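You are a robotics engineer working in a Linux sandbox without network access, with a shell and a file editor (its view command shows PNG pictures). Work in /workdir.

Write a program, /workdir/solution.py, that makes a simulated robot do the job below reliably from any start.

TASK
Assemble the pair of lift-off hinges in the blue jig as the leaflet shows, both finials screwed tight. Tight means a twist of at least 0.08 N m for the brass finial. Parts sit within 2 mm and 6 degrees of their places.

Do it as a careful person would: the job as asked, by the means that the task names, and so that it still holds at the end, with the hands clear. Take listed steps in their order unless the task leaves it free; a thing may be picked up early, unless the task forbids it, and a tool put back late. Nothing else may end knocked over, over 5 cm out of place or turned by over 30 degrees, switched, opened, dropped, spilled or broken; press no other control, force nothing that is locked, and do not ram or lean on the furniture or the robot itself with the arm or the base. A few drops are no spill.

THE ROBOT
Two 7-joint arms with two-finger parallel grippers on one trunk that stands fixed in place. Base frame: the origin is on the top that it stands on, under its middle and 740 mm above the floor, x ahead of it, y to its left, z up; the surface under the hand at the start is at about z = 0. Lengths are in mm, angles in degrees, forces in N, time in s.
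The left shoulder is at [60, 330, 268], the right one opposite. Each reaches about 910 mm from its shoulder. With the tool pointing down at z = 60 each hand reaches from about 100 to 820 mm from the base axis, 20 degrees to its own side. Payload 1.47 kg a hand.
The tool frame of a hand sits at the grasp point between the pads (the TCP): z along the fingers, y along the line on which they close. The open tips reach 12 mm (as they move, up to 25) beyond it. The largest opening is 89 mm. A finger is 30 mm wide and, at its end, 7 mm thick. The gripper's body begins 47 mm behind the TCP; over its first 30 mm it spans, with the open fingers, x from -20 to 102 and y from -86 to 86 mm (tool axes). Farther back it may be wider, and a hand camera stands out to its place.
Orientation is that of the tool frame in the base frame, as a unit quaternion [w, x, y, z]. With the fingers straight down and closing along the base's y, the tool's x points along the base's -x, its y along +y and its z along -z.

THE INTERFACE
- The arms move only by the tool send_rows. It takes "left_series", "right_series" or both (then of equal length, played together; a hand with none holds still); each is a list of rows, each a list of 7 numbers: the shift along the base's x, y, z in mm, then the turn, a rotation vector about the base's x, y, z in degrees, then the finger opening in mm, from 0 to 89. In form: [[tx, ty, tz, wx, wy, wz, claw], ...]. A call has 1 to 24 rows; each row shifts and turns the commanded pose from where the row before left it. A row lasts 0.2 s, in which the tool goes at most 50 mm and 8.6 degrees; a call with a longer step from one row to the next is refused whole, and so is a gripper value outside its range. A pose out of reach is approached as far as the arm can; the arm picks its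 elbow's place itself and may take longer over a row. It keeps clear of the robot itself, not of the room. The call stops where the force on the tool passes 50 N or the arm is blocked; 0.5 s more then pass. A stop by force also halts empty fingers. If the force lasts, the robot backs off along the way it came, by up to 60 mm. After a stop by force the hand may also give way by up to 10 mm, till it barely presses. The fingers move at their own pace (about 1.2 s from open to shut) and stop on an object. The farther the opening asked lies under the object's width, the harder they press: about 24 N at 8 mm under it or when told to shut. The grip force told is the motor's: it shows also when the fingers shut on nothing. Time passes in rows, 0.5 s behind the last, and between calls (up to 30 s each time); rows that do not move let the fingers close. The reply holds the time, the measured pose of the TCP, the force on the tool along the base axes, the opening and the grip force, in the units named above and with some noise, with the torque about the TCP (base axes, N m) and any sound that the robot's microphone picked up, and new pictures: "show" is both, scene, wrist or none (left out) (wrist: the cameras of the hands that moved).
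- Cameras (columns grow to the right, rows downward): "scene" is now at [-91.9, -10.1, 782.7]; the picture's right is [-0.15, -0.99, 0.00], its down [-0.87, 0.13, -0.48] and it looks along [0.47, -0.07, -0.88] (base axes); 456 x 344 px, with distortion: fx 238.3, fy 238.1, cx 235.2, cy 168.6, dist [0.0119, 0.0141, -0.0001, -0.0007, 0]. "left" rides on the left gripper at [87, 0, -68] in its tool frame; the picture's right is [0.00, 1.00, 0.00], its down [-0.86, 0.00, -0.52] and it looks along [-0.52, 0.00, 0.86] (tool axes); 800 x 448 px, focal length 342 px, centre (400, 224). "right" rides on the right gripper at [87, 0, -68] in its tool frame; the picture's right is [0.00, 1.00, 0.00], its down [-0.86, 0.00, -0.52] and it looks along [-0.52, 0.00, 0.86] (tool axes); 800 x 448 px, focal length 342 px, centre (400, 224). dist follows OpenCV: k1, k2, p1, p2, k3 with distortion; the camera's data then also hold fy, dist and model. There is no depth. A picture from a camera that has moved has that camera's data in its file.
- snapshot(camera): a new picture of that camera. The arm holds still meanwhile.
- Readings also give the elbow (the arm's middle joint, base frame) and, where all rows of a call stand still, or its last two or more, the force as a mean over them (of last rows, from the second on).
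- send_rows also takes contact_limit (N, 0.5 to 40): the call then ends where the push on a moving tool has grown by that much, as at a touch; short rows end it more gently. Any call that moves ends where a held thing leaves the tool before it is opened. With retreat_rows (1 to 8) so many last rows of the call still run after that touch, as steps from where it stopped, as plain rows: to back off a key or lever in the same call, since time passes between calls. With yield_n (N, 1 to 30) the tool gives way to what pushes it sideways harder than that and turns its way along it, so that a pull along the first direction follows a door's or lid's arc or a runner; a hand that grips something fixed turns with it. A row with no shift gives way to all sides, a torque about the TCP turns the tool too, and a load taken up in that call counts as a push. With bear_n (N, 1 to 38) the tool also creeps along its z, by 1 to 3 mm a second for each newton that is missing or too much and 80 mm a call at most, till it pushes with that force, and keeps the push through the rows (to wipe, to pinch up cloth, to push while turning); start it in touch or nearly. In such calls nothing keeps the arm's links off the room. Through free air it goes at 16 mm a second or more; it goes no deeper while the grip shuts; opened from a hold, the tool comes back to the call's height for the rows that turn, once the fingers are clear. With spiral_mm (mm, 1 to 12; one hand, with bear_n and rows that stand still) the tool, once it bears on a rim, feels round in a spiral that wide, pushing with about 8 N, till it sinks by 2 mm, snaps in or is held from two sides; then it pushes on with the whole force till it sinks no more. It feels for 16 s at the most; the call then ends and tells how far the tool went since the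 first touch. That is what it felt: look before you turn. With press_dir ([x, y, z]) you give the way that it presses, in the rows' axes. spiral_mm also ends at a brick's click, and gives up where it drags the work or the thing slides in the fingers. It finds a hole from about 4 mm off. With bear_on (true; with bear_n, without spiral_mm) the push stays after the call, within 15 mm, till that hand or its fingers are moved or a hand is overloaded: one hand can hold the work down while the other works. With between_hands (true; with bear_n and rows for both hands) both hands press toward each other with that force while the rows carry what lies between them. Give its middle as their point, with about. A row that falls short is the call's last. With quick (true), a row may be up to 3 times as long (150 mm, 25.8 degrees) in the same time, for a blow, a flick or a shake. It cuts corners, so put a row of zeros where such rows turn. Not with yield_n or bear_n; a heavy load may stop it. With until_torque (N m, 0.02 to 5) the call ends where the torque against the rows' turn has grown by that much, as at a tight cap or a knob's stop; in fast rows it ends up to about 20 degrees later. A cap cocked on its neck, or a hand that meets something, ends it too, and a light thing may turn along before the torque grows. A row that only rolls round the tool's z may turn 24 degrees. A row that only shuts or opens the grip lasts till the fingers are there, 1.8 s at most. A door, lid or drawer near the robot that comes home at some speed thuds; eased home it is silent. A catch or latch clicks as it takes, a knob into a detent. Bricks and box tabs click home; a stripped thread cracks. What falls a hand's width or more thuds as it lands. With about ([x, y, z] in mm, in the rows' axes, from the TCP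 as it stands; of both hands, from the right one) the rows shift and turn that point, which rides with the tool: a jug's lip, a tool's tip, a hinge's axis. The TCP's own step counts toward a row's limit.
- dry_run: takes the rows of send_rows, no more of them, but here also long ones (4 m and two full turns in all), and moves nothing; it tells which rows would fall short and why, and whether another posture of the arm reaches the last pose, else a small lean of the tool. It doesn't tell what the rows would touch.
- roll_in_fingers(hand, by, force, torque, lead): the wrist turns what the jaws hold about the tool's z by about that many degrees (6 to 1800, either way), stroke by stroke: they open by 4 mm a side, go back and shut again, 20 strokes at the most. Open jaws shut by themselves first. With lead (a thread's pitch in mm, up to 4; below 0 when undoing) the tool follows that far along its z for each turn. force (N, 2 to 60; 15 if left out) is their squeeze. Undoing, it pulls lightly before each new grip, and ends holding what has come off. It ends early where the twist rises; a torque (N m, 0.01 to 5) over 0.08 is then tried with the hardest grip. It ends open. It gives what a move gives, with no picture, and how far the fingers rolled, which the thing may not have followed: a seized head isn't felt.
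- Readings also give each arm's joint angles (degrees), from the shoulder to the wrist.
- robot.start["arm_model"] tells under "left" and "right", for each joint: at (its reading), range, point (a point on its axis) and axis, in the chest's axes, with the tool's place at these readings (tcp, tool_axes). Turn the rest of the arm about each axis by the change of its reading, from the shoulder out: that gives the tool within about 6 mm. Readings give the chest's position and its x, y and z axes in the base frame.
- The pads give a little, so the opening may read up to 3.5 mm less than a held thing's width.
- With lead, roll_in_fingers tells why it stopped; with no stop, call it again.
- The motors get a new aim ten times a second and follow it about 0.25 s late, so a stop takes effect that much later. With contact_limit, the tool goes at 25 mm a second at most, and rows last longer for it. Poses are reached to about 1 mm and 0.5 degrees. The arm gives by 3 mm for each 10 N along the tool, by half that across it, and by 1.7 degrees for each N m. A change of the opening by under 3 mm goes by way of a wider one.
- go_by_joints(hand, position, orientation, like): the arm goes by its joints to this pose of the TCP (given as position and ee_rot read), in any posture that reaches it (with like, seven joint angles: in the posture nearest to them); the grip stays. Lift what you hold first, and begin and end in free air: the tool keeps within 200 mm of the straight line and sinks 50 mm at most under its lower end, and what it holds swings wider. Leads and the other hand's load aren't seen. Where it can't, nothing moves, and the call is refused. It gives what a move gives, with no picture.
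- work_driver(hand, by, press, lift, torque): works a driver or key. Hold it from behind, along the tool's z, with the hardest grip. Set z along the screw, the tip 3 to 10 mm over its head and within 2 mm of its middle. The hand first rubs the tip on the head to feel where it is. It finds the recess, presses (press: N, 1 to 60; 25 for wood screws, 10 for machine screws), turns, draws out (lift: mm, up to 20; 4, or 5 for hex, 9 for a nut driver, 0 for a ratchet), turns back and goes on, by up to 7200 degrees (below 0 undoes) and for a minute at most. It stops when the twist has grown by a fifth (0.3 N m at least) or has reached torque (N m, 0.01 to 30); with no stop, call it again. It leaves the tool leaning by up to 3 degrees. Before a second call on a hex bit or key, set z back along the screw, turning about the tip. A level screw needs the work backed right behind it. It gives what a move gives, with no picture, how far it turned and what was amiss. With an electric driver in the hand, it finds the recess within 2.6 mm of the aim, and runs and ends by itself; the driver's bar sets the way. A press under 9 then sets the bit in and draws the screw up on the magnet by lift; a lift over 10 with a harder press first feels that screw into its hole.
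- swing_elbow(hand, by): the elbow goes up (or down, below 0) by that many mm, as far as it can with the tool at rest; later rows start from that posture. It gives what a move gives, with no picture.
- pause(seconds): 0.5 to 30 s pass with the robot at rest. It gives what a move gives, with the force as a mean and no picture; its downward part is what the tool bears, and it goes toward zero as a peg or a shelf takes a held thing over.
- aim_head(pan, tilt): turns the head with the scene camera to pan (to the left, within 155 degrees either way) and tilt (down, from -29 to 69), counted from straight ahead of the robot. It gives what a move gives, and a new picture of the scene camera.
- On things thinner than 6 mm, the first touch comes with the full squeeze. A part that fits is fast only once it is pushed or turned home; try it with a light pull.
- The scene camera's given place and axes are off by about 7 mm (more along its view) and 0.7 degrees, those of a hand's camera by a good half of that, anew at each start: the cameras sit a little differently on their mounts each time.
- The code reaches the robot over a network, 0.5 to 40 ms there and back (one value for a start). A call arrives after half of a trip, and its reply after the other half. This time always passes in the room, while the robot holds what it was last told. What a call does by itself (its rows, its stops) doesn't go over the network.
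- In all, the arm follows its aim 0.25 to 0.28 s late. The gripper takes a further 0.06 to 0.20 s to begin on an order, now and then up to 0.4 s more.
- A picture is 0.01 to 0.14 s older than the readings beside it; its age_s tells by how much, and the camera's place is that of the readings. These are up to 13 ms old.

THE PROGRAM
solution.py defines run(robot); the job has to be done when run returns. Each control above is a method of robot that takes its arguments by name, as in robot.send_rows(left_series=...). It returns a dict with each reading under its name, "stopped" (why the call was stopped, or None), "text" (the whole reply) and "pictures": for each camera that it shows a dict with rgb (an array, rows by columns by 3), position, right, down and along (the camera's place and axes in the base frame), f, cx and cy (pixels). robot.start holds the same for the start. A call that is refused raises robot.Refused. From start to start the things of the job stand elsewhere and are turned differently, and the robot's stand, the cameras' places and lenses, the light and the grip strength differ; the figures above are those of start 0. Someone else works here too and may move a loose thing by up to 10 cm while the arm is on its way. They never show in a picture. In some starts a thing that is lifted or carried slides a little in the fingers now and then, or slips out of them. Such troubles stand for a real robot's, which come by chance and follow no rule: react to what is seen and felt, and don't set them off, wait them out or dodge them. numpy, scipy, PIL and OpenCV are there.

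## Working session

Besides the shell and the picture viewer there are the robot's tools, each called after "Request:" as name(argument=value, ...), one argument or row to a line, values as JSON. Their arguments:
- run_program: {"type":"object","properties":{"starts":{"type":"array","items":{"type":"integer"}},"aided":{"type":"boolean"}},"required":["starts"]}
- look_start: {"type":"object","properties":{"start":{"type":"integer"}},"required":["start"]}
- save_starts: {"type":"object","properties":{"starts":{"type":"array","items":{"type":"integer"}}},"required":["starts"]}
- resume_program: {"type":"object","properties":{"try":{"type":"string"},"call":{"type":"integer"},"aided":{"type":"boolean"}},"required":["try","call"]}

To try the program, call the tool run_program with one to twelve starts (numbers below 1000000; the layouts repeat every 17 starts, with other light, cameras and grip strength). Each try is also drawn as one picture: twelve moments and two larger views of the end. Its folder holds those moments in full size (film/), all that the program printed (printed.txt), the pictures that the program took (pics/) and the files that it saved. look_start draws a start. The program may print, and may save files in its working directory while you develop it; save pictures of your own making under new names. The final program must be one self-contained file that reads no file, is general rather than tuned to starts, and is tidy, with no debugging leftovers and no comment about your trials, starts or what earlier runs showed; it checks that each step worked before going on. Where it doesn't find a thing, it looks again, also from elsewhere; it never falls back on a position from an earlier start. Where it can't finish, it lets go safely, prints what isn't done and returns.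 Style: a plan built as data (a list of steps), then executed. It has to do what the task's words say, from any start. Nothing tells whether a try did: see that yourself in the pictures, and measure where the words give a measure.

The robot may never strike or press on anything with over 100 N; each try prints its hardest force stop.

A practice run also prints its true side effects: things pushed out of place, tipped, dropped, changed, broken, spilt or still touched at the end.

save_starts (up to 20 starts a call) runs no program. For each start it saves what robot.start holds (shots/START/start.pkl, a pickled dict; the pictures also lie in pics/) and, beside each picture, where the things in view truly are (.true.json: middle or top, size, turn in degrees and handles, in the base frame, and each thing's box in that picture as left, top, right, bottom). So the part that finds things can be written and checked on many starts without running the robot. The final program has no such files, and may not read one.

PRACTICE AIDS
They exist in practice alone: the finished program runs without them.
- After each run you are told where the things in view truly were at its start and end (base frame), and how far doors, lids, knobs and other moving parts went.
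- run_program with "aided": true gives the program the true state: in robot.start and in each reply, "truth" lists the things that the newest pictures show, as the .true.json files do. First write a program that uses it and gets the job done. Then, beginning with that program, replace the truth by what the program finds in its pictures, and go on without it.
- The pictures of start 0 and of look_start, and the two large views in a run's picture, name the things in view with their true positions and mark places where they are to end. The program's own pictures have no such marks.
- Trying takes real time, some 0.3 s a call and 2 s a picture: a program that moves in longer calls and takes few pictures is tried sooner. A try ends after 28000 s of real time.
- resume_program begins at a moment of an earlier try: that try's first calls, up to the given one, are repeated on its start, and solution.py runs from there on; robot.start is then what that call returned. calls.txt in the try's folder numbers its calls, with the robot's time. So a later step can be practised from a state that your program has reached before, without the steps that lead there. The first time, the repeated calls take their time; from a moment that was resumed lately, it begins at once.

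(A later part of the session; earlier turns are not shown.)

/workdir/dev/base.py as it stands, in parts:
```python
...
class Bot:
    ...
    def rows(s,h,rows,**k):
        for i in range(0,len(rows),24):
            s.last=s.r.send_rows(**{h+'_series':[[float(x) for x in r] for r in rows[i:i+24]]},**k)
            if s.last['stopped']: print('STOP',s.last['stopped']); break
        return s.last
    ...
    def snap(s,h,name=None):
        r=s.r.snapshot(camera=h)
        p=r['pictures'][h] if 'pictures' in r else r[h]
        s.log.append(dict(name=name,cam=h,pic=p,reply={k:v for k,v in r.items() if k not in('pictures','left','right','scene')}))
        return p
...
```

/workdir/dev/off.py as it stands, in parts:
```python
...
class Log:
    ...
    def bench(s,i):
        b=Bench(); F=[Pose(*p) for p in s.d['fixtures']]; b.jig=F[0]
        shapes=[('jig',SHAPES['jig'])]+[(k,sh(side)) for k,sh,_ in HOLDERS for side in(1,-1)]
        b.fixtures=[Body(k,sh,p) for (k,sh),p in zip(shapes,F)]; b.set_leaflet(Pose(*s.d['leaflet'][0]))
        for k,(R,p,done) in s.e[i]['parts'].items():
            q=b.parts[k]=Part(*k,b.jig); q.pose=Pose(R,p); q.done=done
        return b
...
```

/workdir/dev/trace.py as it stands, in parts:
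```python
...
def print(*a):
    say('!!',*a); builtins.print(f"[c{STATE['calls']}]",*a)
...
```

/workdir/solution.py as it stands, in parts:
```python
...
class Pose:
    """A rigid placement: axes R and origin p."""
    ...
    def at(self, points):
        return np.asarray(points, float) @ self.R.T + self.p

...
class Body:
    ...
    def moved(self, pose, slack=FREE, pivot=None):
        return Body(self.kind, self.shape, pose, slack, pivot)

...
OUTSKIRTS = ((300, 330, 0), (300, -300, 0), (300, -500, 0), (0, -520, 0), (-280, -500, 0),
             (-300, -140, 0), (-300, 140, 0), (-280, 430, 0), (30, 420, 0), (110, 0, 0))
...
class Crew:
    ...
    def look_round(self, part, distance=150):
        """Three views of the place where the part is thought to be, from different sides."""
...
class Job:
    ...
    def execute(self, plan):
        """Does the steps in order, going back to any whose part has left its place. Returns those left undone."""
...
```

```bash
cd /workdir && cat src/40_search.py src/60_bench.py
```

```text
# ---------------------------------------------------------------- finding things by colour and outline

class Search:
    """Looks for a kind of thing in some views, past the bodies that are already known."""

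    def __init__(self, kind, views, known, spot=None):
        self.kind, self.shape, self.known = kind, SHAPES[kind], known
        self.mirrors = COLOURS[kind] == "steel"     # if so, its steep faces may show the colour of the table
        self.near = [] if spot is None else [body for body in known if body.gap(spot) < 90]
        if spot is not None:
            views = [view for view in views if view.sees(spot[None])[0]]
            views = sorted(views, key=lambda view: norm(view.camera.p - spot))[:5]
        self.views, self.maps = views, []
        for view in views:
            free = view.uncovered([body for body in known if body.kind not in FIXTURES])
            if self.near:
                free &= view.uncovered([body for body in self.near if body.kind in FIXTURES], spot[2] + 4)
            self.maps.append(view.evidence(COLOURS[kind], free))

    def spots(self, lo, hi, cell=3.0):
        """The middles of the patches between two corners on whose colour the views agree, largest first."""
        grid = np.stack(np.meshgrid(*(np.arange(a, b + 1, step) for a, b, step in zip(lo, hi, (cell, cell, 2 * cell))),
                                    indexing="ij"), -1)
        votes = [view.pick(image, grid) for view, image in zip(self.views, self.maps)]
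        agreed = np.sum(votes, axis=0) / (np.count_nonzero(votes, axis=0) + 0.7 * (len(votes) > 1) + 1e-3)
        plan = (agreed.max(axis=2) > 0.45).astype(np.uint8)
        plan = cv2.morphologyEx(plan, cv2.MORPH_CLOSE, np.ones((3, 3), np.uint8))
        _, labels, stats, _ = cv2.connectedComponentsWithStats(plan)
        _, width, length = np.sort(np.ptp(self.shape.bounds, axis=0))
        least = (3 * width if self.mirrors else 0.2 * width * length) / cell ** 2
        weight = np.maximum(agreed - 0.3, 0) ** 2
        return [np.average(grid[labels == i].reshape(-1, 3), axis=0, weights=weight[labels == i].ravel())
                for i in 1 + np.argsort(-stats[1:, cv2.CC_STAT_AREA]) if stats[i, cv2.CC_STAT_AREA] >= least]

    def cover(self, turns, middles):
        """For many poses at once: the colour evidence inside the silhouettes, and their size."""
        points, areas = self.shape.skin
        points = (points - self.shape.middle) @ turns.transpose(0, 2, 1) + middles[:, None]
        areas = areas @ turns.transpose(0, 2, 1)
        trust = np.clip(2 * unit(areas)[..., 2] - 0.3, 0.05, 1) if self.mirrors else 1
        total, size = np.zeros((2, len(turns)))
        for view, image in zip(self.views, self.maps):
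            values, sight = view.pick(image, points), (view.camera.p - middles) / 250
            values = np.maximum(values, trust * values)
            seen = np.maximum(areas @ (sight / (sight ** 2).sum(axis=1, keepdims=True) ** 1.5)[:, :, None], 0)[..., 0]
            total, size = total + (values * seen).sum(axis=1), size + (np.abs(values) * seen).sum(axis=1)
        return total - size * 0.03 * np.maximum(-points[..., 2].min(axis=1), 0), size

    def climb(self, turns, middles, spread, keep=12):
        """Improves the best of these poses by random steps; spread is their first size, in the base's axes."""
        best = np.argsort(-self.cover(turns, middles)[0])[:keep]
        turns, middles = turns[best], middles[best]
        for scale in np.geomspace(1, 0.15, 16):
            steps = RANDOM.normal(size=(len(turns), 24, 6)) * spread * scale
            steps *= RANDOM.random(steps.shape) < 0.45
            steps[:, 0] = 0
            turns = from_rotvec(steps[..., 3:].reshape(-1, 3)) @ np.repeat(turns, 24, axis=0)
            middles = (middles[:, None] + steps[..., :3]).reshape(-1, 3)
            scores = self.cover(turns, middles)[0].reshape(-1, 24)
            best = (scores.argmax(axis=1) + 24 * np.arange(len(scores)))[np.argsort(-scores.max(axis=1))]
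            turns, middles = turns[best], middles[best]
        return [Pose(R, middle - R @ self.shape.middle) for R, middle in zip(turns, middles)]

    def standing(self, middle, reach, yaws, axes):
        """Likely poses of a big thing that stands on the table within reach of middle, turned by up to yaws."""
        offsets = RANDOM.uniform(-1, 1, (1500, 3)) * (*reach, 0)
        turns = from_rotvec(np.outer(RANDOM.uniform(-yaws, yaws, 1500), Z)) @ axes
        return self.climb(turns, middle + offsets, vec(*np.multiply(reach, 0.15), 0, 0, 0, 0.2 * yaws), 5)

    def judge(self, pose, reaches=(4, 2, 2), slack=FREE):
        """The thing fitted to the edges from this pose on, with a merit that is near 1 where it really lies."""
        body = Body(self.kind, self.shape, pose, slack, Pose(None, pose.at(self.shape.middle)))
        fit([body], self.views, reaches, self.near, spacing=1.5)
        beside = np.outer((0, 10, -10), unit(np.cross(Z, body.pose.R[:, 2]) + 1e-6 * X))
        totals, sizes = self.cover(np.stack([body.pose.R] * 3), body.middle + beside)
        fill, *fills_beside = totals / (sizes + 0.01)
        body.merit, body.cover = body.support * (3 + fill) / 4, max(totals[0], sizes[0] / 2)
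        if self.kind == "pin":      # its round sides melt into its shadow, but it stands out as a stripe
            body.merit = math.sqrt(body.support * max((fill - max(fills_beside)) / 2, 0.15))
        return body

    def confirm(self, pose, slack):
        """The same for a pose that is expected. Leaves and upright pins mirror what is round them: edges will do."""
        body = self.judge(pose, (7, 4, 2, 2), slack)
        if "leaf" in self.kind or self.kind == "pin" and pose.R[2, 2] ** 2 > 0.5:
            body.merit = max(body.merit, 0.85 * body.support)
        elif not self.mirrors:      # the known parts behind it do not count against it
            body.merit = max(body.merit, body.support * (3 + tint(body, self.views, self.near, "brass")) / 4)
        body.merit *= body.heights.min() > -4 and has_its_colour(body, self.views, self.near)
        return body

    def level_under(self, points):
        """The height of the table, or of the highest top of a fixture, that is under one of the points."""
        tops = [round(hi[2] + 0.3) for body in self.near if body.kind in FIXTURES for lo, hi in body.shape.boxes
                if inside(body.pose.local(points), (*lo[:2], hi[2] - 4), (*hi[:2], math.inf)).any()]
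        return max(tops, default=0)

    def at_rest(self, body):
        """A round part fitted anew as standing, and as lying, squarely on what is under it."""
        for axis in (Z, body.pose.R[:, 2] * (1, 1, 0) + 0.01 * X, -Z)[:2 + (self.kind == "finial")]:
            R = axes_from(axis, X)
            pose = Pose(R, body.middle - R @ self.shape.middle)
            points = pose.at(self.shape.probes)
            foot = points[points[:, 2] < points[:, 2].min() + 0.5]
            drop = foot[:, 2].min() - self.level_under((foot + foot.mean(axis=0)) / 2)
            if abs(drop) < 8:
                yield self.judge(pose.shifted(-drop * Z), slack=RESTING)

    def upright_under(self, spot):
        """A pin fitted as standing under a spot, which may be all that shows its colour. That takes two views."""
        body = self.confirm(Pose(None, (*spot[:2], self.level_under(spot[None]))), RESTING)
        body.merit *= 0.85 * (len(self.views) > 1)
        return body

    def candidates(self, spot):
        """The thing fitted at a spot, from each of the distinct poses in which it covers most of its colour."""
        span, middle = self.shape.length, self.shape.middle
        turns = Rotation.random(1500, RANDOM).as_matrix()
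        middles = spot + RANDOM.normal(size=(1500, 3)) * (1 + span / 40)
        middles[:, 2] -= self.mirrors * turns[:, 2, 2] ** 2 * RANDOM.uniform(0, span / 2, 1500)
        poses = self.climb(turns, middles, vec(*[2 + span / 20] * 3, 18, 18, 18))
        flips = [turn(axis, 180) for axis in ((X, Y, Z) if "leaf" in self.kind else [X] * (self.kind == "finial"))]
        poses[1:1] = [poses[0] @ Pose(flip, middle - flip @ middle) for flip in flips]
        axes, distinct = [0, 2] if "leaf" in self.kind else [2], []
        for pose in poses:
            if all(max(angle_between(pose.R[:, i], other.R[:, i]) for i in axes) > 25 for other in distinct):
                distinct.append(pose)
        return [self.judge(pose, (3 + span // 12, 3 + span // 30, 3, 2, 2)) for pose in distinct[:6]]

    def by_knuckle(self, spot):
        """A leaf fitted by way of its knuckle, round which the plate is swung till it meets edges."""
        knuckle = max(Search("knuckle", self.views, self.known, spot).candidates(spot), key=lambda body: body.merit)
        behind = Pose(None, -np.mean(self.shape.rods[0][:2]) * Z)
        poses = [Pose(knuckle.pose.R @ turn(X, flip) @ turn(Z, spin), knuckle.middle) @ behind
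                 for flip, spin in itertools.product((0, 180), range(0, 360, 15)) if knuckle.merit > 0.3]
        bodies = [self.judge(pose, (8, 4)) for pose in poses if pose.at(self.shape.probes)[:, 2].min() > -8]
        return [self.judge(body.pose, (5, 3, 2, 2)) for body in sorted(bodies, key=lambda body: -body.support)[:4]]

    def part_at(self, spot):
        """The likeliest way in which a part lies at this spot."""
        bodies, resting = self.candidates(spot), []
        if self.kind == "finial":
            bodies = [body for body in bodies if body.pose.R[2, 2] > -0.5] or bodies
        if "leaf" not in self.kind:
            resting = [rest for body in bodies for rest in self.at_rest(body)]
        elif max(body.merit for body in bodies) < 0.65:
            bodies += self.by_knuckle(spot)
        for body in bodies + resting:       # a part neither sinks into things, nor floats, nor rests on the robot
            gap = min(body.room([other for other in self.near if other.kind != "robot"], 12), body.heights.min())
            body.merit *= np.interp(gap, (-5, -1.5, 4, 12), (0.3, 1, 1, 0.3)) * (body.room(self.near, 0) > -5 or 0.3)
        return max(bodies + resting, key=lambda body: body.merit * body.cover * (1.15 if body in resting else 1))


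# ---------------------------------------------------------------- what stands on the table

# A part's place in the jig: its yaw at the left station, its height, and how far above that it begins to enter.
PLACES = {"frame leaf": (90, 10, 18), "pin": (0, 22, 35), "ring": (0, 57, 41), "door leaf": (-90, 10, 35),
          "finial": (0, 105, 4)}
# Where a part is first looked for, on the jig's left: its yaw, its middle, and how far round that it may lie.
STORES = {"frame leaf": (90, (20, 239, 58), 0), "pin": (0, (-85, 195, 46), 0), "ring": (0, (-85, 240, 27), 75),
          "door leaf": (-90, (20, 330, 58), 900), "finial": (0, (0, 240, 13), 900)}
LOOSE = ("finial", "door leaf")
HOLDERS = (("rack", rack_shape, (20, 280, 0)), ("block", block_shape, (-85, 240, 0)))
LEAFLET_MIDDLE, LEAFLET_LEAN = (230, 0, 134), 29.5
PATCH = vec(-290, -470, 0), vec(190, 470, 0)      # the corners of this job's patch of the table, from the jig
FREE_TOP = vec(-400, -590, 0), vec(380, 470, 0)   # the same for all of the table on which a part can roll about
KEEP_CLEAR = (((390, -700, 0), (490, 700, 500)),                                      # the wall
              ((-420, 470, 0), (390, 900, 45)), ((-420, 670, 0), (390, 900, 200)),    # the neighbours' things
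              ((-420, -680, 0), (390, -900, 200)))
CONVINCING = 0.42                                 # the least merit at which a part counts as found
FAINT, PLAIN = 0.38, 0.48                         # the supports at which an assembled part may be, and is, still there


def name_of(kind, side):
    return f"{HANDS[side < 0]} {kind}"


class Part(Body):
    def __init__(self, kind, side, jig):
        (yaw, height, self.entry), (store_yaw, store, self.scatter) = PLACES[kind], STORES[kind]
        self.side, self.goal = side, jig @ Pose(turn(Z, side * yaw), (0, side * STATION, height))
        self.store = jig @ Pose(turn(Z, side * store_yaw), vec(1, side, 1) * store) @ Pose(None, -SHAPES[kind].middle)
        super().__init__(kind, SHAPES[kind], self.store)
        self.name = name_of(kind, side)
        self.sure, self.done = False, False      # whether its pose is known, and whether it is assembled
        self.failures, self.misses = 0, 0        # how often a step with it went wrong, and how often it did not enter
        self.fumbles = collections.Counter()     # how often each sort of grasp was tried where it lies

    def ways_in_store(self):
        """Its poses in its holder. A pin that has fallen back into its hole may lean there, to any side."""
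        hole = Pose(None, (0, 0, 8))
        leans = itertools.product((4, 8), range(0, 360, 20)) if self.kind == "pin" else ()
        return [self.store] + [self.store @ hole @ Pose(turn(turn(Z, bearing) @ X, lean)) @ hole.inv()
                               for lean, bearing in leans]

    def off_goal(self):
        """How far it is from its place: aside and in height (mm), and in angle (degrees)."""
        shift = self.middle - self.goal.at(self.shape.middle)
        yaw, _, tilt = map(angle_between, self.pose.R.T, self.goal.R.T)
        if self.kind in ("pin", "ring"):
            tilt = min(tilt, 180 - tilt)
        return norm(shift[:2]), shift[2], max(tilt, yaw) if "leaf" in self.kind else tilt


class Bench:
    def __init__(self):
        self.table = Body("table", solid([((-200, -900, -40), (800, 900, 0))]), Pose())
        self.posts = [Body("robot", solid(rods=[(0, 70, 50), (0, 350, 42)]), Pose())]
        self.posts += [Body("robot", solid(rods=[(0, 14, 65), (0, 330, 51)]), Pose(None, SHOULDER * (1, side, 0)))
                       for side in SIDES]
        self.jig, self.fixtures, self.leaflet, self.limits, self.parts = Pose(None, (300, 0, 0)), [], [], [], {}

    def known(self, but=None):
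        return [*self.posts, *self.fixtures, *self.leaflet, *(part for part in self.parts.values() if part is not but)]

    def obstacles(self, but=None):
        return self.known(but) + self.limits

    def hinges(self):
        """The two hinges as they will stand in the end."""
        return [part.moved(part.goal) for part in self.parts.values()]

    def set_leaflet(self, pose):
        self.leaflet = [Body("leaflet", solid([((0, -212, -6), (170, 212, 297))]), pose)]

    def glimpse_jig(self, view):
        """Finds the jig roughly. The leaflet behind it, the wall and the neighbours' patches are kept clear of."""
        search = Search("jig", [view], self.posts)
        for spot in search.spots((100, -500, 12), (600, 500, 12), 5)[:1]:
            pose = search.standing(spot, (30, 30), 80, np.eye(3))[0]
            self.jig = Pose(pose.R, pose.p * (1, 1, 0))
            R = self.jig.R @ turn(Y, LEAFLET_LEAN)
            self.set_leaflet(Pose(R, self.jig.at(LEAFLET_MIDDLE) - R @ SHAPES["leaflet"].middle))
            self.limits = [Body("limit", solid([zone]), Pose(None, self.jig.p)) for zone in KEEP_CLEAR]
            return True
        return False

    def measure_fixtures(self, views):
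        """Fits the jig, the racks and the blocks, and with them the hand cameras' places on their mounts."""
        layout = [("jig", SHAPES["jig"], vec(0, 0, 0))]
        layout += [(kind, shape(side), place * vec(1, side, 1)) for kind, shape, place in HOLDERS for side in SIDES]
        plates, calibrations = Shape(), list(dict.fromkeys(view.calibration for view in views))
        for _, shape, place in layout:
            plates.box(*(shape.boxes[0] + place), "top")

        def fitted(pose, mounts, reaches):
            for calibration, mount in zip(calibrations, mounts):
                calibration.mount = mount
            whole = Body("jig", plates, Pose(pose.R, pose.p * (1, 1, 0)), FLAT)
            fit([whole], views, reaches, calibrations=calibrations, spacing=5)
            bodies = [Body(kind, shape, whole.pose @ Pose(None, place), np.divide(FLAT, 5))
                      for kind, shape, place in layout]
            fit(bodies, views, (3, 2, 2), calibrations=calibrations, spacing=3)
            support = np.mean([body.support for body in bodies])
            return support, bodies, [calibration.mount for calibration in calibrations]

        search = Search("jig", views, self.posts)
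        rough = search.standing(self.jig.at(search.shape.middle), (40, 40), 10, self.jig.R)[0]
        best = fitted(rough, np.zeros((2, 6)), (16, 12, 8, 6, 4))
        for shift in (5 * Y, -5 * Y, 5 * X, -5 * X, 12 * Y, -12 * Y):
            again = fitted(best[1][0].pose.shifted(shift), np.divide(best[2], 2), (12, 8, 6, 4))
            best = max(best, again, key=lambda result: result[0])
        support, self.fixtures, _ = fitted(best[1][0].pose, best[2], (3,))
        self.jig = self.fixtures[0].pose
        if support < 0.55:
            raise Trouble("the pictures do not show the jig clearly")

    def measure_leaflet(self, views, scene):
        def fitted(pose):
            sheet = Body("leaflet", SHAPES["leaflet"], pose, (10, 10, 0.3, 0.05, 0.05, 2), Pose(None, pose.p))
            fit([sheet], views, (20, 14, 8, 4, 2), spacing=5)
            return sheet

        middle, axes = self.jig.at(LEAFLET_MIDDLE), self.jig.R @ turn(Y, LEAFLET_LEAN)
        rough = [Search("leaflet", seen, self.posts).standing(middle, (110, 220), 20, axes)[0]
                 for seen in ([scene], [scene, *views])]
        shifts = list(itertools.product((0, -25, 25), (0, -12, 12, -30, 30), (0,)))
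        sheets = [fitted(pose.shifted(shift)) for pose in rough for shift in shifts]
        self.set_leaflet(max(sheets, key=lambda sheet: sheet.support).pose)

    def list_parts(self, views):
        self.parts = {}
        for kind in PLACES:
            for side in SIDES:
                part = self.parts[kind, side] = Part(kind, side, self.jig)
                part.sure = self.recognise(part, views, [] if part.scatter else [part.store], part.middle, part.scatter)
            left, right = self.parts[kind, 1], self.parts[kind, -1]
            if left.middle[1] < right.middle[1]:
                left.pose, left.sure, right.pose, right.sure = right.pose, right.sure, left.pose, left.sure

    def stack(self, side):
        """What is assembled at a station, from the bottom up."""
        return [part for part in self.parts.values() if part.side == side and part.done]

    def fit_parts(self, parts, views, slack, screens=()):
        """Assembled parts fitted from where they were and from their places. Each is told its better fit's support."""
        pairs = [(part.moved(part.pose, slack), part.moved(part.goal, slack)) for part in parts]
        screens = [*self.fixtures[:1], *screens]
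        for bodies in zip(*pairs):
            fit(bodies, views, (6, 4, 2, 2), screens, spacing=1.5)
        bodies = [max(pair, key=lambda body: body.support) for pair in pairs]
        for part, body in zip(parts, bodies):
            part.support = body.support * has_its_colour(body, views, bodies + screens)
        return bodies

    def measure_hinge(self, side, views, screens=()):
        """Fits what is assembled at a station, where it has a little play. Returns how far its top stands aside."""
        stack = self.stack(side)
        if not stack:
            return np.zeros(3)
        bodies = self.fit_parts(stack, views, (0.5, 0.5, 0.01, 0.01, 0.01, 1), screens)
        shown = [body.pose.p - part.goal.p for part, body in zip(stack, bodies)
                 if part.support > 0.45 and part.kind != "ring"]
        aside = ([stack[-1].pose.p - stack[-1].goal.p] + shown)[-1] * (1, 1, 0)
        for part in stack:
            part.pose = part.goal.shifted(aside)
        return aside

    def unseen(self, side, least):
        """The assembled parts that the last fit should have shown, and found less support for than this."""
        covered = ("pin", "ring") if self.parts["door leaf", side].done else ()
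        return [part for part in self.stack(side) if part.support < least and part.kind not in covered]

    def require_hinge(self, side):
        """Takes back the assembled parts that are not seen any more."""
        missing = self.unseen(side, FAINT)
        for part in missing:
            part.done, part.sure = False, False
        if missing:
            raise Trouble(f"the {missing[0].name} is no longer seen in its place")

    def review(self, views):
        """Finds all the loose parts anew."""
        for part in self.parts.values():
            if part.scatter and not part.done:
                part.sure = self.recognise(part, views, [part.pose], part.middle, 130)

    def sightings(self, part, views, guesses, centre, reach):
        """The part as fitted at the guessed poses, and where its colour shows within reach of centre; the best first."""
        known, found = self.known(part), []
        for pose in guesses:
            middle = pose.at(part.shape.middle)
            body = Search(part.kind, views, known, middle).confirm(pose, (1, 1, 1, 0.5, 0.5, 1))
            if body.merit > CONVINCING and norm(body.middle - middle) < 5:
                body.merit += 0.03
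                found.append(body)
                centre, reach = middle, min(reach, 1.5 * part.shape.length) * (middle[2] < 40)
        corners = self.jig.p + (PATCH if reach > 300 else FREE_TOP)
        lo, hi = np.clip(centre - reach, *corners), np.clip(centre + reach, *corners)
        for bottom, top in ((3, 51), (57, 123)) if reach else ():
            spots = Search(part.kind, views, known).spots((*lo[:2], bottom), (*hi[:2], top))
            found += [Search(part.kind, views, known, spot).part_at(spot) for spot in spots[:4]]
            if part.kind == "pin" and top > PIN_LENGTH:
                found += [Search(part.kind, views, known, spot).upright_under(spot) for spot in spots[:25]]
            if any(body.merit > CONVINCING for body in found):
                break
        return sorted(found, key=lambda body: -body.merit)

    def recognise(self, part, *search):
        """Takes the part to be at the best of its sightings. Tells whether that is convincing."""
        found = [body for body in self.sightings(part, *search) if body.merit > CONVINCING]
        for body in found[:1]:
            part.pose = body.pose
        return bool(found)
```

```bash
cd /workdir && head -3 runs/041_start105/calls.txt; tail -5 runs/041_start105/calls.txt; echo; wc -l runs/041_start107/calls.txt; sed -n 330,520p runs/041_start107/calls.txt | awk '{printf "%s | ", $0} END {print ""}' | sed 's/send_rows/S/g; s/snapshot/P/g; s/dry_run/d/g'
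```

```text
1 0.1 s dry_run
2 3.3 s send_rows
3 3.3 s dry_run
410 723.3 s send_rows
411 723.3 s snapshot
412 723.7 s dry_run
413 729.0 s send_rows
414 729.9 s send_rows

3250 runs/041_start107/calls.txt
330 436.8 s S | 331 438.6 s S | 332 439.3 s S | 333 440.7 s S | 334 442.6 s S | 335 442.6 s d | 336 442.7 s d | 337 446.4 s S | 338 448.1 s S | 339 448.2 s d | 340 452.7 s S | 341 452.7 s P | 342 452.7 s P | 343 453.9 s S | 344 455.2 s S | 345 455.2 s P | 346 455.2 s P | 347 456.7 s S | 348 458.0 s S | 349 459.7 s S | 350 461.1 s S | 351 462.2 s S | 352 463.7 s S | 353 463.7 s P | 354 463.7 s P | 355 465.7 s S | 356 465.8 s d | 357 471.1 s S | 358 472.0 s S | 359 472.1 s d | 360 477.6 s S | 361 477.6 s P | 362 478.9 s S | 363 480.0 s S | 364 480.9 s S | 365 480.9 s P | 366 482.5 s S | 367 484.5 s S | 368 484.6 s d | 369 486.1 s S | 370 486.1 s P | 371 487.0 s d | 372 487.3 s d | 373 487.6 s d | 374 490.8 s S | 375 490.8 s P | 376 490.8 s d | 377 493.9 s S | 378 494.6 s S | 379 494.6 s P | 380 496.4 s S | 381 497.4 s S | 382 498.1 s S | 383 498.1 s P | 384 499.8 s S | 385 502.5 s S | 386 504.4 s S | 387 505.9 s S | 388 505.9 s P | 389 509.1 s S | 390 509.1 s d | 391 512.6 s S | 392 512.6 s d | 393 514.1 s S | 394 517.7 s S | 395 517.7 s P | 396 519.6 s S | 397 520.7 s S | 398 522.2 s S | 399 523.6 s S | 400 523.6 s P | 401 525.5 s S | 402 525.6 s d | 403 528.8 s S | 404 530.1 s S | 405 531.6 s S | 406 531.8 s d | 407 535.4 s S | 408 535.4 s P | 409 535.4 s d | 410 540.0 s S | 411 540.0 s P | 412 540.0 s d | 413 545.4 s S | 414 547.9 s S | 415 547.9 s P | 416 548.8 s d | 417 554.1 s S | 418 555.0 s S | 419 555.0 s d | 420 556.5 s S | 421 556.5 s P | 422 556.6 s d | 423 558.9 s S | 424 558.9 s P | 425 558.9 s d | 426 562.3 s S | 427 562.3 s P | 428 562.3 s d | 429 564.6 s S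 | 430 564.6 s P | 431 564.6 s d | 432 567.3 s S | 433 567.3 s P | 434 567.3 s d | 435 569.6 s S | 436 569.6 s P | 437 569.7 s d | 438 575.0 s S | 439 575.7 s S | 440 575.7 s d | 441 577.3 s S | 442 577.3 s P | 443 577.3 s d | 444 579.6 s S | 445 579.6 s P | 446 579.6 s d | 447 583.0 s S | 448 583.0 s P | 449 583.0 s d | 450 585.3 s S | 451 585.3 s P | 452 585.4 s d | 453 587.5 s S | 454 587.5 s P | 455 587.5 s d | 456 589.8 s S | 457 589.8 s P | 458 593.0 s d | 459 596.9 s S | 460 596.9 s P | 461 596.9 s d | 462 600.4 s S | 463 600.4 s P | 464 600.5 s d | 465 605.8 s S | 466 607.8 s S | 467 607.8 s P | 468 608.2 s d | 469 613.5 s S | 470 614.5 s S | 471 614.6 s d | 472 619.6 s S | 473 619.6 s P | 474 619.6 s d | 475 622.3 s S | 476 622.3 s P | 477 622.4 s d | 478 623.6 s S | 479 623.6 s P | 480 624.1 s d | 481 627.2 s S | 482 627.5 s d | 483 633.6 s S | 484 634.5 s S | 485 634.5 s P | 486 634.5 s d | 487 637.2 s S | 488 637.2 s P | 489 637.4 s d | 490 643.5 s S | 491 647.4 s S | 492 647.4 s P | 493 647.9 s d | 494 653.3 s S | 495 656.3 s S | 496 656.5 s d | 497 659.6 s S | 498 659.6 s P | 499 659.7 s d | 500 663.2 s S | 501 663.2 s P | 502 663.2 s d | 503 668.6 s S | 504 669.7 s S | 505 669.7 s P | 506 670.4 s d | 507 674.1 s S | 508 674.1 s P | 509 674.2 s d | 510 679.1 s S | 511 679.1 s P | 512 679.2 s d | 513 679.3 s d | 514 684.6 s S | 515 689.9 s S | 516 691.6 s S | 517 691.6 s P | 518 692.3 s d | 519 696.2 s S | 520 696.2 s P | 
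```

```bash
cd /workdir && cp solution.py dev/solution_041.py && cp -r src dev/src_041 && ls dev && cat dev/mk.sh && cat dev/off.py && cat dev/x4*.py 2>/dev/null | head -70
cat > dev/probe_end.py <<'EOF'
def run(robot):
    for cam in ("left", "right"):
        r = robot.snapshot(camera=cam)
        print(cam, str(r.get("truth"))[:2500])
EOF
cp dev/probe_end.py solution.py
```

```text
arm0.py
base.py
cal1.py
cases.py
common.py
crop.py
d1.py
d2.py
dims.py
e1.py
e10.py
e11.py
e12.py
e13.py
e2.py
e3.py
e4.py
e5.py
e6.py
e7.py
e8.py
e9.py
ed.py
edge.py
endv.py
es.py
ev.sh
f1.py
f2.py
f3.py
f4.py
f5.py
fake.py
g1.py
g2.py
g3.py
g4.py
g5.py
g6.py
g6.sh
g7.py
g8.py
h1.py
h2.py
h3.py
h4.py
h5.py
h6.py
kn.py
kn2.py
kn3.py
lf.py
lint.py
mk.sh
off.py
p1.py
p2.py
rect.py
s1.py
sfm.py
solution_041.py
src_041
st1.py
st2.py
st3.py
st4.py
sv.py
tc.sh
tr.sh
trace.py
vv.py
w1.py
w2.py
w3.py
w4.py
w5.py
x1.py
x2.py
x3.py
x4.py
zoom.py
cd /workdir; cat src/[1-9]*.py dev/trace.py ${1:+dev/$1.py} > solution.py; python3 -m py_compile solution.py && rm -rf __pycache__
import os,sys,pickle,time,glob
os.system(f'cd /workdir; cat src/[1-9]*.py > /tmp/lib{os.getpid()}.tmp; mv /tmp/lib{os.getpid()}.tmp /tmp/lib0.py'); sys.path.insert(0,'/tmp'); sys.dont_write_bytecode=True
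from lib0 import *
np.set_printoptions(suppress=True, precision=2, linewidth=200)
class Log:
    def __init__(s,run):
        s.d=pickle.load(open(f'/workdir/runs/{run}/log.pkl','rb')); s.cals={}; s.cache={}; s.e=s.d['views']
    def view(s,i):
        if i not in s.cache:
            e=s.e[i]; c=s.cals.setdefault(e['cam'],Calibration()); c.shift=e['shift']; c.mount=e['mount']
            s.cache[i]=View(dict(e['pic'],rgb=cv2.imdecode(e['png'],1)),c,e['opening']); s.cache[i].index=i
        return s.cache[i]
    def views(s,*I): return [s.view(i) for i in I]
    def bench(s,i):
        b=Bench(); F=[Pose(*p) for p in s.d['fixtures']]; b.jig=F[0]
        shapes=[('jig',SHAPES['jig'])]+[(k,sh(side)) for k,sh,_ in HOLDERS for side in(1,-1)]
        b.fixtures=[Body(k,sh,p) for (k,sh),p in zip(shapes,F)]; b.set_leaflet(Pose(*s.d['leaflet'][0]))
        for k,(R,p,done) in s.e[i]['parts'].items():
            q=b.parts[k]=Part(*k,b.jig); q.pose=Pose(R,p); q.done=done
        return b
    def arms(s,i):
        return [(Pose(R,p),w,l and (l[0],l[1],Pose(l[2],l[3]),l[4])) for R,p,w,l in s.e[i]['arms']]
def B(b): return f"{b.kind} mid {b.middle.round(1)} tilt {angle_between(b.pose.R[:,2],Z):.1f} az {math.degrees(math.atan2(b.pose.R[1,2],b.pose.R[0,2])):.0f} sup {b.support:.2f} merit {b.merit:.2f}"
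def P(p): return f"{np.round(p.p,1)} r{np.round(to_rotvec(p.R),1)}"
def draw(v,bodies,scale=1,im=None,col=(0,255,0),others=()):
    if im is None: im=cv2.resize(np.ascontiguousarray((255*(v.rgb[...,::-1]/255.)**0.7).astype(np.uint8)),None,fx=scale,fy=scale,interpolation=cv2.INTER_CUBIC)
    for b in bodies:
        p,_=b.shape.outline(b.pose.local(v.camera.p),1.5); p=b.pose.at(p); p=p[v.sees(p,[*bodies,*others])]
        for q in (v.project(p)+.5)*scale: im[int(q[1]),int(q[0])]=col
    return im
def crop(v,bodies,size=160,scale=2,at=None,others=()):
    im=draw(v,bodies,scale,others=others); c=v.project(bodies[0].middle if at is None else at)*scale
    return cv2.getRectSubPix(im,(size*scale,size*scale),(float(int(c[0])),float(int(c[1]))))
def mosaic(ims,out='/tmp/m.png',cols=4):
    h=max(i.shape[0] for i in ims); w=max(i.shape[1] for i in ims); rows=-(-len(ims)//cols)
    o=np.zeros((rows*(h+2),cols*(w+2),3),np.uint8)
    for k,i in enumerate(ims): o[k//cols*(h+2):k//cols*(h+2)+i.shape[0],k%cols*(w+2):k%cols*(w+2)+i.shape[1]]=i
    cv2.imwrite(out,o)
def plan_view(bodies,centre,half=110,scale=3,extra=()):
    im=np.full((2*half*scale,2*half*scale,3),255,np.uint8)
    def px(p): return ((np.c_[centre[1]-p[:,1],centre[0]-p[:,0]]+half)*scale).astype(int)
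    for b,col in [(b,None) for b in bodies]+list(extra):
        sh=b.shape
        if col is None:
            for lo,hi in sh.boxes:
                c=b.pose.at([(x,y,z) for x in(lo[0],hi[0]) for y in(lo[1],hi[1]) for z in(lo[2],hi[2])]); g=int(max(230-c[:,2].max()*4,60))
                h=cv2.convexHull(px(c)); cv2.fillConvexPoly(im,h,(g,g,g)); cv2.polylines(im,[h],True,(0,0,0))
        if col is not None or sh.rods:
            p=b.pose.at(sh.probes); p=p[p[:,2]<(45 if b.kind=='hand' else 400)]
            for q in px(p): cv2.circle(im,tuple(map(int,q)),1,col or (0,0,0),-1)
    return im

# ---- experiment: loads are dropped at random places on their way to the jig
import os
_rng=np.random.default_rng(int.from_bytes(os.urandom(4),'little'))
_todo={(kind,int(_rng.choice((1,-1)))) for kind in PLACES}; _carry=Job.carry_to_station; _go=Arm.go; _armed=[False]
def carry(s,arm):
    _armed[0]=(arm.load.kind,arm.load.side) in _todo; _todo.discard((arm.load.kind,arm.load.side))
    try: return _carry(s,arm)
    finally: _armed[0]=False
def go(s,poses):
    if _armed[0] and s.load:
        _armed[0]=False; k=int(_rng.integers(2,len(poses)+1)); say('@@@ dropping',s.load.name,'at row',k,'of',len(poses))
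        s.follow(poses[:max(k-3,1)]); s.claw=min(s.opening+16,89); s.follow(poses[max(k-3,1):k]); say('@@@ dropped',B(s.load)); s.grip(0)
    _go(s,poses)
Job.carry_to_station=carry; Arm.go=go
TRIES=9
```

Request:
resume_program(
  try="041_start105",
  call=411,
  aided=true,
)

```text
start 105: the program ran to its end; ended at 722 s after 2 calls; force stops 0; side effects: none; picture: runs/042_start105/film.png
truly, at the start (base frame, mm): frame leaf middle [300.0, 169.0, 58.0], turned 90.0 degrees; door leaf middle [305.0, 72.0, 18.0], turned 102.0 degrees; frame leaf middle [300.0, -309.0, 58.0], turned -90.0 degrees; door leaf middle [356.0, -178.0, 8.0], turned -120.0 degrees; brass finial middle [358.0, -55.0, 13.0], turned -140.0 degrees; brass finial middle [381.0, -281.0, 13.0], turned 69.0 degrees; leaflet middle [536.0, -124.0, 133.0], turned -86.0 degrees
truly, at the end (base frame, mm): frame leaf middle [280.0, 17.0, 60.0], turned 91.0 degrees; brass bearing ring middle [280.0, -3.0, 60.0], turned -171.0 degrees; door leaf middle [280.0, -19.0, 60.0], turned -89.0 degrees; frame leaf middle [280.0, -157.0, 60.0], turned -89.0 degrees; brass bearing ring middle [280.0, -136.0, 60.0], turned -6.0 degrees; door leaf middle [280.0, -120.0, 60.0], turned 91.0 degrees; brass finial middle [280.0, -3.0, 118.0], turned 72.0 degrees; brass finial middle [280.0, -136.0, 118.0], turned -79.0 degrees; leaflet middle [536.0, -124.0, 133.0], turned -86.0 degrees; grooved roller middle [260.0, 460.0, 9.0], turned -90.0 degrees; black bridge plate middle [350.0, 520.0, 21.0], turned -90.0 degrees; grooved roller middle [192.0, 495.0, 9.0], turned -90.0 degrees; grooved roller middle [260.0, 530.0, 9.0], turned -90.0 degrees; grooved roller middle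 [192.0, 565.0, 9.0], turned -90.0 degrees; grooved roller middle [260.0, 600.0, 9.0], turned -90.0 degrees
'centre': [260.0, 530.0, 9.0], 'size': [36.0, 36.0, 18.0], 'yaw': -90.0, 'tilt': 0, 'foot_top_z': [0.0, 18.0]}, {'name': 'grooved roller', 'centre': [192.0, 565.0, 9.0], 'size': [36.0, 36.0, 18.0], 'yaw': -90.0, 'tilt': 0, 'foot_top_z': [0.0, 18.0]}, {'name': 'grooved roller', 'centre': [260.0, 600.0, 9.0], 'size': [36.0, 36.0, 18.0], 'yaw': -90.0, 'tilt': 0, 'foot_top_z': [0.0, 18.0]}]
right [{'name': 'frame leaf', 'centre': [280.0, 17.0, 60.0], 'size': [58.0, 16.0, 100.0], 'yaw': 91.0, 'tilt': 0, 'foot_top_z': [10.0, 110.0]}, {'name': 'brass bearing ring', 'centre': [280.0, -3.0, 60.0], 'size': [16.0, 16.0, 6.0], 'yaw': -171.0, 'tilt': 0, 'foot_top_z': [57.0, 63.0]}, {'name': 'door leaf', 'centre': [280.0, -19.0, 60.0], 'size': [48.0, 16.0, 100.0], 'yaw': -89.0, 'tilt': 0, 'foot_top_z': [10.0, 110.0]}, {'name': 'frame leaf', 'centre': [280.0, -157.0, 60.0], 'size': [58.0, 16.0, 100.0], 'yaw': -89.0, 'tilt': 0, 'foot_top_z': [10.0, 110.0]}, {'name': 'brass bearing ring', 'centre': [280.0, -136.0, 60.0], 'size': [16.0, 16.0, 6.0], 'yaw': -6.0, 'tilt': 0, 'foot_top_z': [57.0, 63.0]}, {'name': 'door leaf', 'centre': [280.0, -120.0, 60.0], 'size': [48.0, 16.0, 100.0], 'yaw': 91.0, 'tilt': 0, 'foot_top_z': [10.0, 110.0]}, {'name': 'brass finial', 'centre': [280.0, -3.0, 118.0], 'size': [17.0, 17.0, 26.0], 'yaw': 72.0, 'tilt': 0, 'foot_top_z': [105.0, 131.0]}, {'name': 'brass finial', 'centre': [280.0, -136.0, 118.0], 'size': [17.0, 17.0, 26.0], 'yaw': -79.0, 'tilt': 0, 'foot_top_z': [105.0, 131.0]}, {'name': 'leaflet', 'centre': [536.0, -124.0, 133.0], 'size': [420.0, 193.0, 265.0], 'yaw': -86.0, 'tilt': 0, 'foot_top_z': [0.0, 265.0]}, {'name': 'grooved roller', 'centre':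 [260.0, 460.0, 9.0], 'size': [36.0, 36.0, 18.0], 'yaw': -90.0, 'tilt': 0, 'foot_top_z': [0.0, 18.0]}, {'name': 'black bridge plate', 'centre': [350.0, 520.0, 21.0], 'size': [228.0, 54.0, 6.0], 'yaw': -90.0, 'tilt': 0, 'foot_top_z': [18.0, 24.0]}, {'name': 'grooved roller', 'centre': [192.0, 495.0, 9.0], 'size': [36.0, 36.0, 18.0], 'yaw': -90.0, 'tilt': 0, 'foot_top_z': [0.0, 18.0]}, {'name': 'grooved roller', 'centre': [260.0, 530.0, 9.0], 'size': [36.0, 36.0, 18.0], 'yaw': -90.0, 'tilt': 0, 'foot_top_z': [0.0, 18.0]}, {'name': 'grooved roller', 'centre': [192.0, 565.0, 9.0], 'size': [36.0, 36.0, 18.0], 'yaw': -90.0, 'tilt': 0, 'foot_top_z': [0.0, 18.0]}, {'name': 'grooved roller', 'centre': [260.0, 600.0, 9.0], 'size': [36.0, 36.0, 18.0], 'yaw': -90.0, 'tilt': 0, 'foot_top_z': [0.0, 18.0]}]
```

```bash
cd /workdir && cp dev/solution_041.py solution.py && ls runs | tail -2 && ls runs/$(ls runs | tail -1)/pics
```

```text
041_start115
042_start105
456_right.json
456_right.png
457_left.json
457_left.png
458_right.json
458_right.png
```

```bash
cd /workdir && cat dev/trace.py && cat > dev/probe_find.py <<'EOF'

# ---- probe: look everywhere and print where finials truly are
class Spy:
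    def __init__(s, r): s.r = r; s.start = r.start; s.Refused = r.Refused; s.seen = set(); s.n = 0
    def __getattr__(s, n):
        f = getattr(s.r, n)
        def g(**k):
            out = f(**k); s.n += 1
            for t in out.get("truth") or []:
                key = (t["name"], tuple(t.get("centre", ())), t.get("tilt"))
                if "finial" in t["name"] and key not in s.seen:
                    s.seen.add(key); print("TRUTH", s.n, n, key)
            return out
        return g
def run(robot):
    print(robot.start["text"][:900])
    robot = Spy(robot)
    job = Job(robot)
    for c in ("right", "scene"): robot.snapshot(camera=c)
    job.execute([("survey",)])
    part = job.bench.parts["finial", 1]
    for spot in job.bench.jig.at(OUTSKIRTS):
        with contextlib.suppress(Stuck):
            job.crew.look_round(part.moved(Pose(None, spot)), 280)
            print(spot.round(), robot.n)
EOF
cat src/[1-9]*.py dev/probe_find.py > solution.py
```

```text
# ---- development tracing (not part of the final program)
import pickle, time, builtins, traceback
np.set_printoptions(suppress=True, precision=2, linewidth=200)
LOG=[]; EVENTS=[]; _T=open('trace.txt','w'); _t0=time.time(); STATE=dict(calls=0,truth=[],job=None)
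def say(*a):
    builtins.print(*a,file=_T,flush=True)
def print(*a):
    say('!!',*a); builtins.print(f"[c{STATE['calls']}]",*a)
def P(p): return f"{np.round(p.p,1)} r{np.round(to_rotvec(p.R),1)}"
class Spy:
    def __init__(s,robot): s._r=robot
    def __getattr__(s,n):
        v=getattr(s._r,n)
        if n in('start','Refused'): return v
        def call(**k):
            STATE['calls']+=1
            r=v(**k)
            if n=='dry_run' and 'every row is in reach' not in r['text']: say('      dry:',r['text'].replace(' hand would fall short','').replace(' (1 is at the shoulder)','').split('(',1)[-1][:110].replace('\n',' '))
            if n=='roll_in_fingers': say('   roll',STATE['calls'],{a:b for a,b in r.items() if not a.startswith(('left_','right_','chest','head','text','pictures','truth'))},r[k['hand']+'_position'])
            if r.get('truth'): STATE['truth']=r['truth']
            return r
        return call
_follow=Arm.follow
def follow(s,poses,**k):
    try: return _follow(s,poses,**k)
    finally:
        r=s.last; e=s.pose.p-poses[-1].p; sw,tw=swing_and_twist(s.pose.R)
        say(f"   c{STATE['calls']} {s.name[0]} t{r['time']} n{len(poses)} p{np.round(s.pose.p,1)} y{tw*s.side%360:.0f} l{norm(sw):.0f} e{np.round(e,1)} F{r[s.name+'_wrist_force']} w{s.opening} j{[round(j) for j in s.joints]}",*k.values(),'TOUCH' if 'changed by as much' in (s.stopped or '') else (s.stopped or '')[:190],{a:b for a,b in r.items() if not a.startswith(('left','right','chest','head','time','text','pictures','truth','stop'))} or '')
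Arm.follow=follow
_watch=Arm.watch_load
def watch(s,*a,**k):
    w,st,hw=s.opening,s.stopped,s.hold_width
    try: _watch(s,*a,**k)
    except Trouble: say(f'   lost: opening {w} of {hw} {(st or "")[:90]}'); raise
Arm.watch_load=watch
_read=Arm.read
def read(s,r): s.last=r; _read(s,r)
Arm.read=read
_View=View.__init__
def vinit(s,picture,calibration,opening=None):
    _View(s,picture,calibration,opening); s.index=len(LOG); job=STATE['job']
    LOG.append(dict(pic={k:v for k,v in picture.items() if k!='rgb'},png=cv2.imencode('.png',np.asarray(picture['rgb']))[1],cal=calibration,opening=opening,call=STATE['calls'],truth=STATE['truth'],
        parts={k:(p.pose.R,p.pose.p,p.done) for k,p in job.bench.parts.items()},
        arms=[(a.pose.R,a.pose.p,a.opening,a.load and (a.load.kind,a.load.side,a.hold.R,a.hold.p,a.use)) for a in job.crew.arms]))
    say(f'   c{STATE["calls"]} view {s.index}')
View.__init__=vinit
def true_of(b):
    T=[t for t in STATE['truth'] if b.kind in t['name']]
    if not T: return ''
    t=min(T,key=lambda t:norm(b.middle-t['centre'])); return f"| true {t['centre']} yaw {t['yaw']} tilt {t['tilt']}"
def B(b): return f"{b.kind} mid {b.middle.round(1)} tilt {angle_between(b.pose.R[:,2],Z):.1f} az {math.degrees(math.atan2(b.pose.R[1,2],b.pose.R[0,2])):.0f} sup {b.support:.2f} merit {b.merit:.2f}"
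def wrap(cls,name,before=None,after=None):
    f=getattr(cls,name)
    def g(s,*a,**k):
        t=time.process_time()
        if before: say(before(s,*a))
        r=f(s,*a,**k)
        if after: say(after(s,r,*a),f'({time.process_time()-t:.1f}s)')
        return r
    setattr(cls,name,g)
_depth=[0]
_judge,_part_at=Search.judge,Search.part_at
def judge(s,pose,*a,**k):
    b=_judge(s,pose,*a,**k)
    if not _depth[0] and s.views: say('      judge',[v.index for v in s.views],B(b),'moved',(b.middle-pose.at(b.shape.middle)).round(1))
    return b
def part_at(s,spot):
    _depth[0]+=1
    try: b=_part_at(s,spot)
    finally: _depth[0]-=1
    say('      spot',spot.round(0),[v.index for v in s.views],B(b)); return b
Search.judge,Search.part_at=judge,part_at
wrap(Job,'attempt',lambda s,n,step,*p:f"=== {step} {[name_of(*x) for x in p]} #{n} c{STATE['calls']} real {time.time()-_t0:.0f}")
wrap(Bench,'recognise',None,lambda s,r,p,*a:f"  recognise {r} {B(p)[:-20]} {true_of(p)}")
wrap(Bench,'measure_fixtures',None,lambda s,r,v:f"  jig {P(s.jig)} {[round(float(b.support),2) for b in s.fixtures]} {v[0].calibration.mount} {v[-1].calibration.mount}")
wrap(Bench,'measure_leaflet',None,lambda s,r,*a:f"  leaflet {P(s.leaflet[0].pose)}")
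def hold_text(s,r,arm,V):
    return f"  hold after  {P(arm.hold)} {[v.index for v in V]} sup {STATE.pop('sup',0):.2f} mid {arm.load.middle.round(1)} tilt {angle_between(arm.load.pose.R[:,2],Z):.1f} {true_of(arm.load)}"
_fit_hold=Job.fit_hold
def fit_hold(s,*a,**k):
    b=_fit_hold(s,*a,**k); STATE['sup']=max(STATE.get('sup',0),b.support); return b
Job.fit_hold=fit_hold
_drift=drift
def drift(b,v,e):
    d=_drift(b,v,e); say(f'  drift {b.kind} {v.index} {e.index} {d:.2f}'); return d
wrap(Arm,'unwind',lambda s,g:f'  unwind {s.name} from {s.pose.p.round()} {s.joints}',lambda s,r,g:f'  unwound c{STATE["calls"]} t{s.last["time"]} {s.joints} {s.stopped}')
wrap(Job,'check_hold',lambda s,arm,*a:f"  hold before {P(arm.hold)}",hold_text)
wrap(Crew,'side_view',lambda s,a:'- side view',lambda s,r,a:f'  side view {r.index} from {(r.camera.p-a.load.middle).round()}')
wrap(Job,'clasp',lambda s,arm,p,g:f"  clasp {arm.name} use {g.use} cost {g.cost:.2f} hold {P(g.hold)}")
wrap(Job,'approach',None,lambda s,r,p,w:f"  approach {r[0].name} use {r[1].use} cost {r[1].cost:.1f} open {r[1].opening:.0f} stroke {r[1].stroke} room {r[1].room(p,s.bench.obstacles(p)):.1f}")
for n in('take','hand_over','set_down','carry_to_station'): wrap(Job,n,lambda s,*a,n=n:f"- {n}")
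wrap(Bench,'measure_hinge',None,lambda s,r,side,*a:f'  hinge aside {r.round(1)} {[round(float(p.support),2) for p in s.stack(side)]}')
wrap(Crew,'find',lambda s,p:f"- find {p.name}")
wrap(Job,'lower',None,lambda s,r,arm,t,a:f"  short {r:.1f} off {(arm.pose.p-t.p).round(1)}")
wrap(Job,'nudge',lambda s,f:'- nudge')
wrap(Job,'inspect',None,lambda s,r,side:'\n'.join(f"  final {p.name} off {np.round(p.off_goal(),1)} d{(p.middle-p.goal.at(p.shape.middle)).round(1)} sup {p.support:.2f} {true_of(p)}" for p in s.bench.parts.values() if p.side==side and p.kind!='pin'))
_init=Job.__init__
def jinit(s,robot): _init(s,robot); STATE['job']=s
Job.__init__=jinit
def savelog():
    b=STATE['job'].bench
    for e in LOG: c=e.pop('cal'); e.update(mount=c.mount,shift=c.shift,cam=id(c))
    pickle.dump(dict(views=LOG,fixtures=[(f.pose.R,f.pose.p) for f in b.fixtures],leaflet=[(f.pose.R,f.pose.p) for f in b.leaflet]),open('log.pkl','wb'))
_run=run
def run(robot):
    try: _run(Spy(robot))
    except Exception: say(traceback.format_exc()); raise
    finally:
        builtins.print('calls',STATE['calls'],'pictures',len(LOG),'real',round(time.time()-_t0),'cpu',round(time.process_time())); savelog()
```

Request:
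resume_program(
  try="041_start107",
  call=403,
  aided=true,
)

```text
start 107: the program ran to its end; ended at 759 s after 153 calls; force stops 0; side effects: none; picture: runs/043_start107/film.png
truly, at the start (base frame, mm): frame leaf middle [350.0, 169.0, 58.0], turned 90.0 degrees; steel pivot pin middle [245.0, 125.0, 46.0], turned -90.0 degrees; door leaf middle [215.0, 285.0, 5.0], turned -58.0 degrees; frame leaf middle [350.0, -309.0, 58.0], turned -90.0 degrees; door leaf middle [177.0, -425.0, 5.0], turned 137.0 degrees; brass finial middle [401.0, -329.0, 13.0], turned 118.0 degrees; leaflet middle [527.0, -65.0, 133.0], turned -99.0 degrees
truly, at the end (base frame, mm): frame leaf middle [330.0, 17.0, 60.0], turned 89.0 degrees; brass bearing ring middle [330.0, -3.0, 60.0], turned -143.0 degrees; door leaf middle [330.0, -19.0, 60.0], turned -90.0 degrees; frame leaf middle [330.0, -157.0, 60.0], turned -90.0 degrees; brass bearing ring middle [330.0, -136.0, 60.0], turned -62.0 degrees; door leaf middle [330.0, -121.0, 60.0], turned 90.0 degrees; brass finial middle [330.0, -3.0, 122.0], turned 83.0 degrees; brass finial middle [401.0, -329.0, 13.0], turned 118.0 degrees; leaflet middle [527.0, -65.0, 133.0], turned -99.0 degrees; grooved roller middle [310.0, 460.0, 9.0], turned -90.0 degrees; grooved roller middle [242.0, 495.0, 9.0], turned -90.0 degrees; grooved roller middle [310.0, 530.0, 9.0], turned -90.0 degrees; black bridge plate middle [400.0, 520.0, 21.0], turned -90.0 degrees; grooved roller middle [242.0, 565.0, 9.0], turned -90.0 degrees; grooved roller middle [310.0, 600.0, 9.0], turned -90.0 degrees
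time: 527.1
left_position: [280.3, 381.5, 318.3]
left_ee_rot: [0.004, 0.708, -0.706, -0.004]
left_wrist_force: [0.4, -0.7, 0.0]
left_ft_torque: [-0.01, 0.0, 0.03]
left_width: 88.7
left_finger_force: 0.1
left_joint angles: [-37.7, -52.6, 14.7, 141.1, 11.4, 91.1, -118.4]
left_elbow: [-92.9, 196.3, 486.5]
right_position: [330.2, -3.6, 173.7]
right_ee_rot: [0.001, 0.708, 0.706, 0.0]
right_wrist_force: [-0.2, -0.3, -0.5]
right_ft_torque: [-0.02, 0.01, 0.0]
right_width: 16.9
right_finger_force: 27.6
right_joint angles: [44.6, -4.9, 5.7, 131.8, 0.4, 53.1, -39.8]
right_elbow: [77.3, -306.3, 564.2]
right joints allow a turn about the tool's z of: [210.0, -130.0]
chest position: [-0.0, 0.1, 268.1]
chest axes: [[1.0, 0.0, 0.0], [0.0, 1.0, 0.0], [0.0, 0.0, 1.0]]
head pan, tilt: [-12.1, 64.3]
TRUTH 1 snapshot ('brass finial', (330.0, -4.0, 152.0), 0)
TRUTH 1 snapshot ('brass finial', (401.0, -329.0, 13.0), 0)
TRUTH 5 send_rows ('brass finial', (330.0, -3.0, 122.0), 0)
[630. 260.  -0.] 61
[ 630. -370.    0.] 75
[ 631. -570.    0.] 85
[ 331. -590.    0.] 96
[  51. -570.    0.] 106
[30. 70. -0.] 119
[ 50. 360.  -0.] 129
[360. 350.  -0.] 139
[440. -70.   0.] 153
```

```bash
cd /workdir && cp dev/solution_041.py solution.py && ls runs | tail -1 && ls runs/$(ls runs | tail -1)/pics | grep png | tr '\n' ' '
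```

```text
043_start107
445_right.png 446_scene.png 452_scene.png 457_left.png 460_left.png 463_left.png 466_left.png 469_left.png 472_left.png 478_right.png 481_right.png 485_right.png 488_right.png 491_right.png 494_right.png 501_left.png 504_left.png 507_left.png 515_right.png 518_right.png 522_right.png 525_right.png 528_right.png 532_right.png 537_right.png 540_right.png 544_right.png 547_right.png 550_right.png 554_right.png 562_left.png 565_left.png 568_left.png 572_left.png 575_left.png 578_left.png 581_left.png 584_left.png 588_left.png 596_right.png 599_right.png 603_right.png 
```

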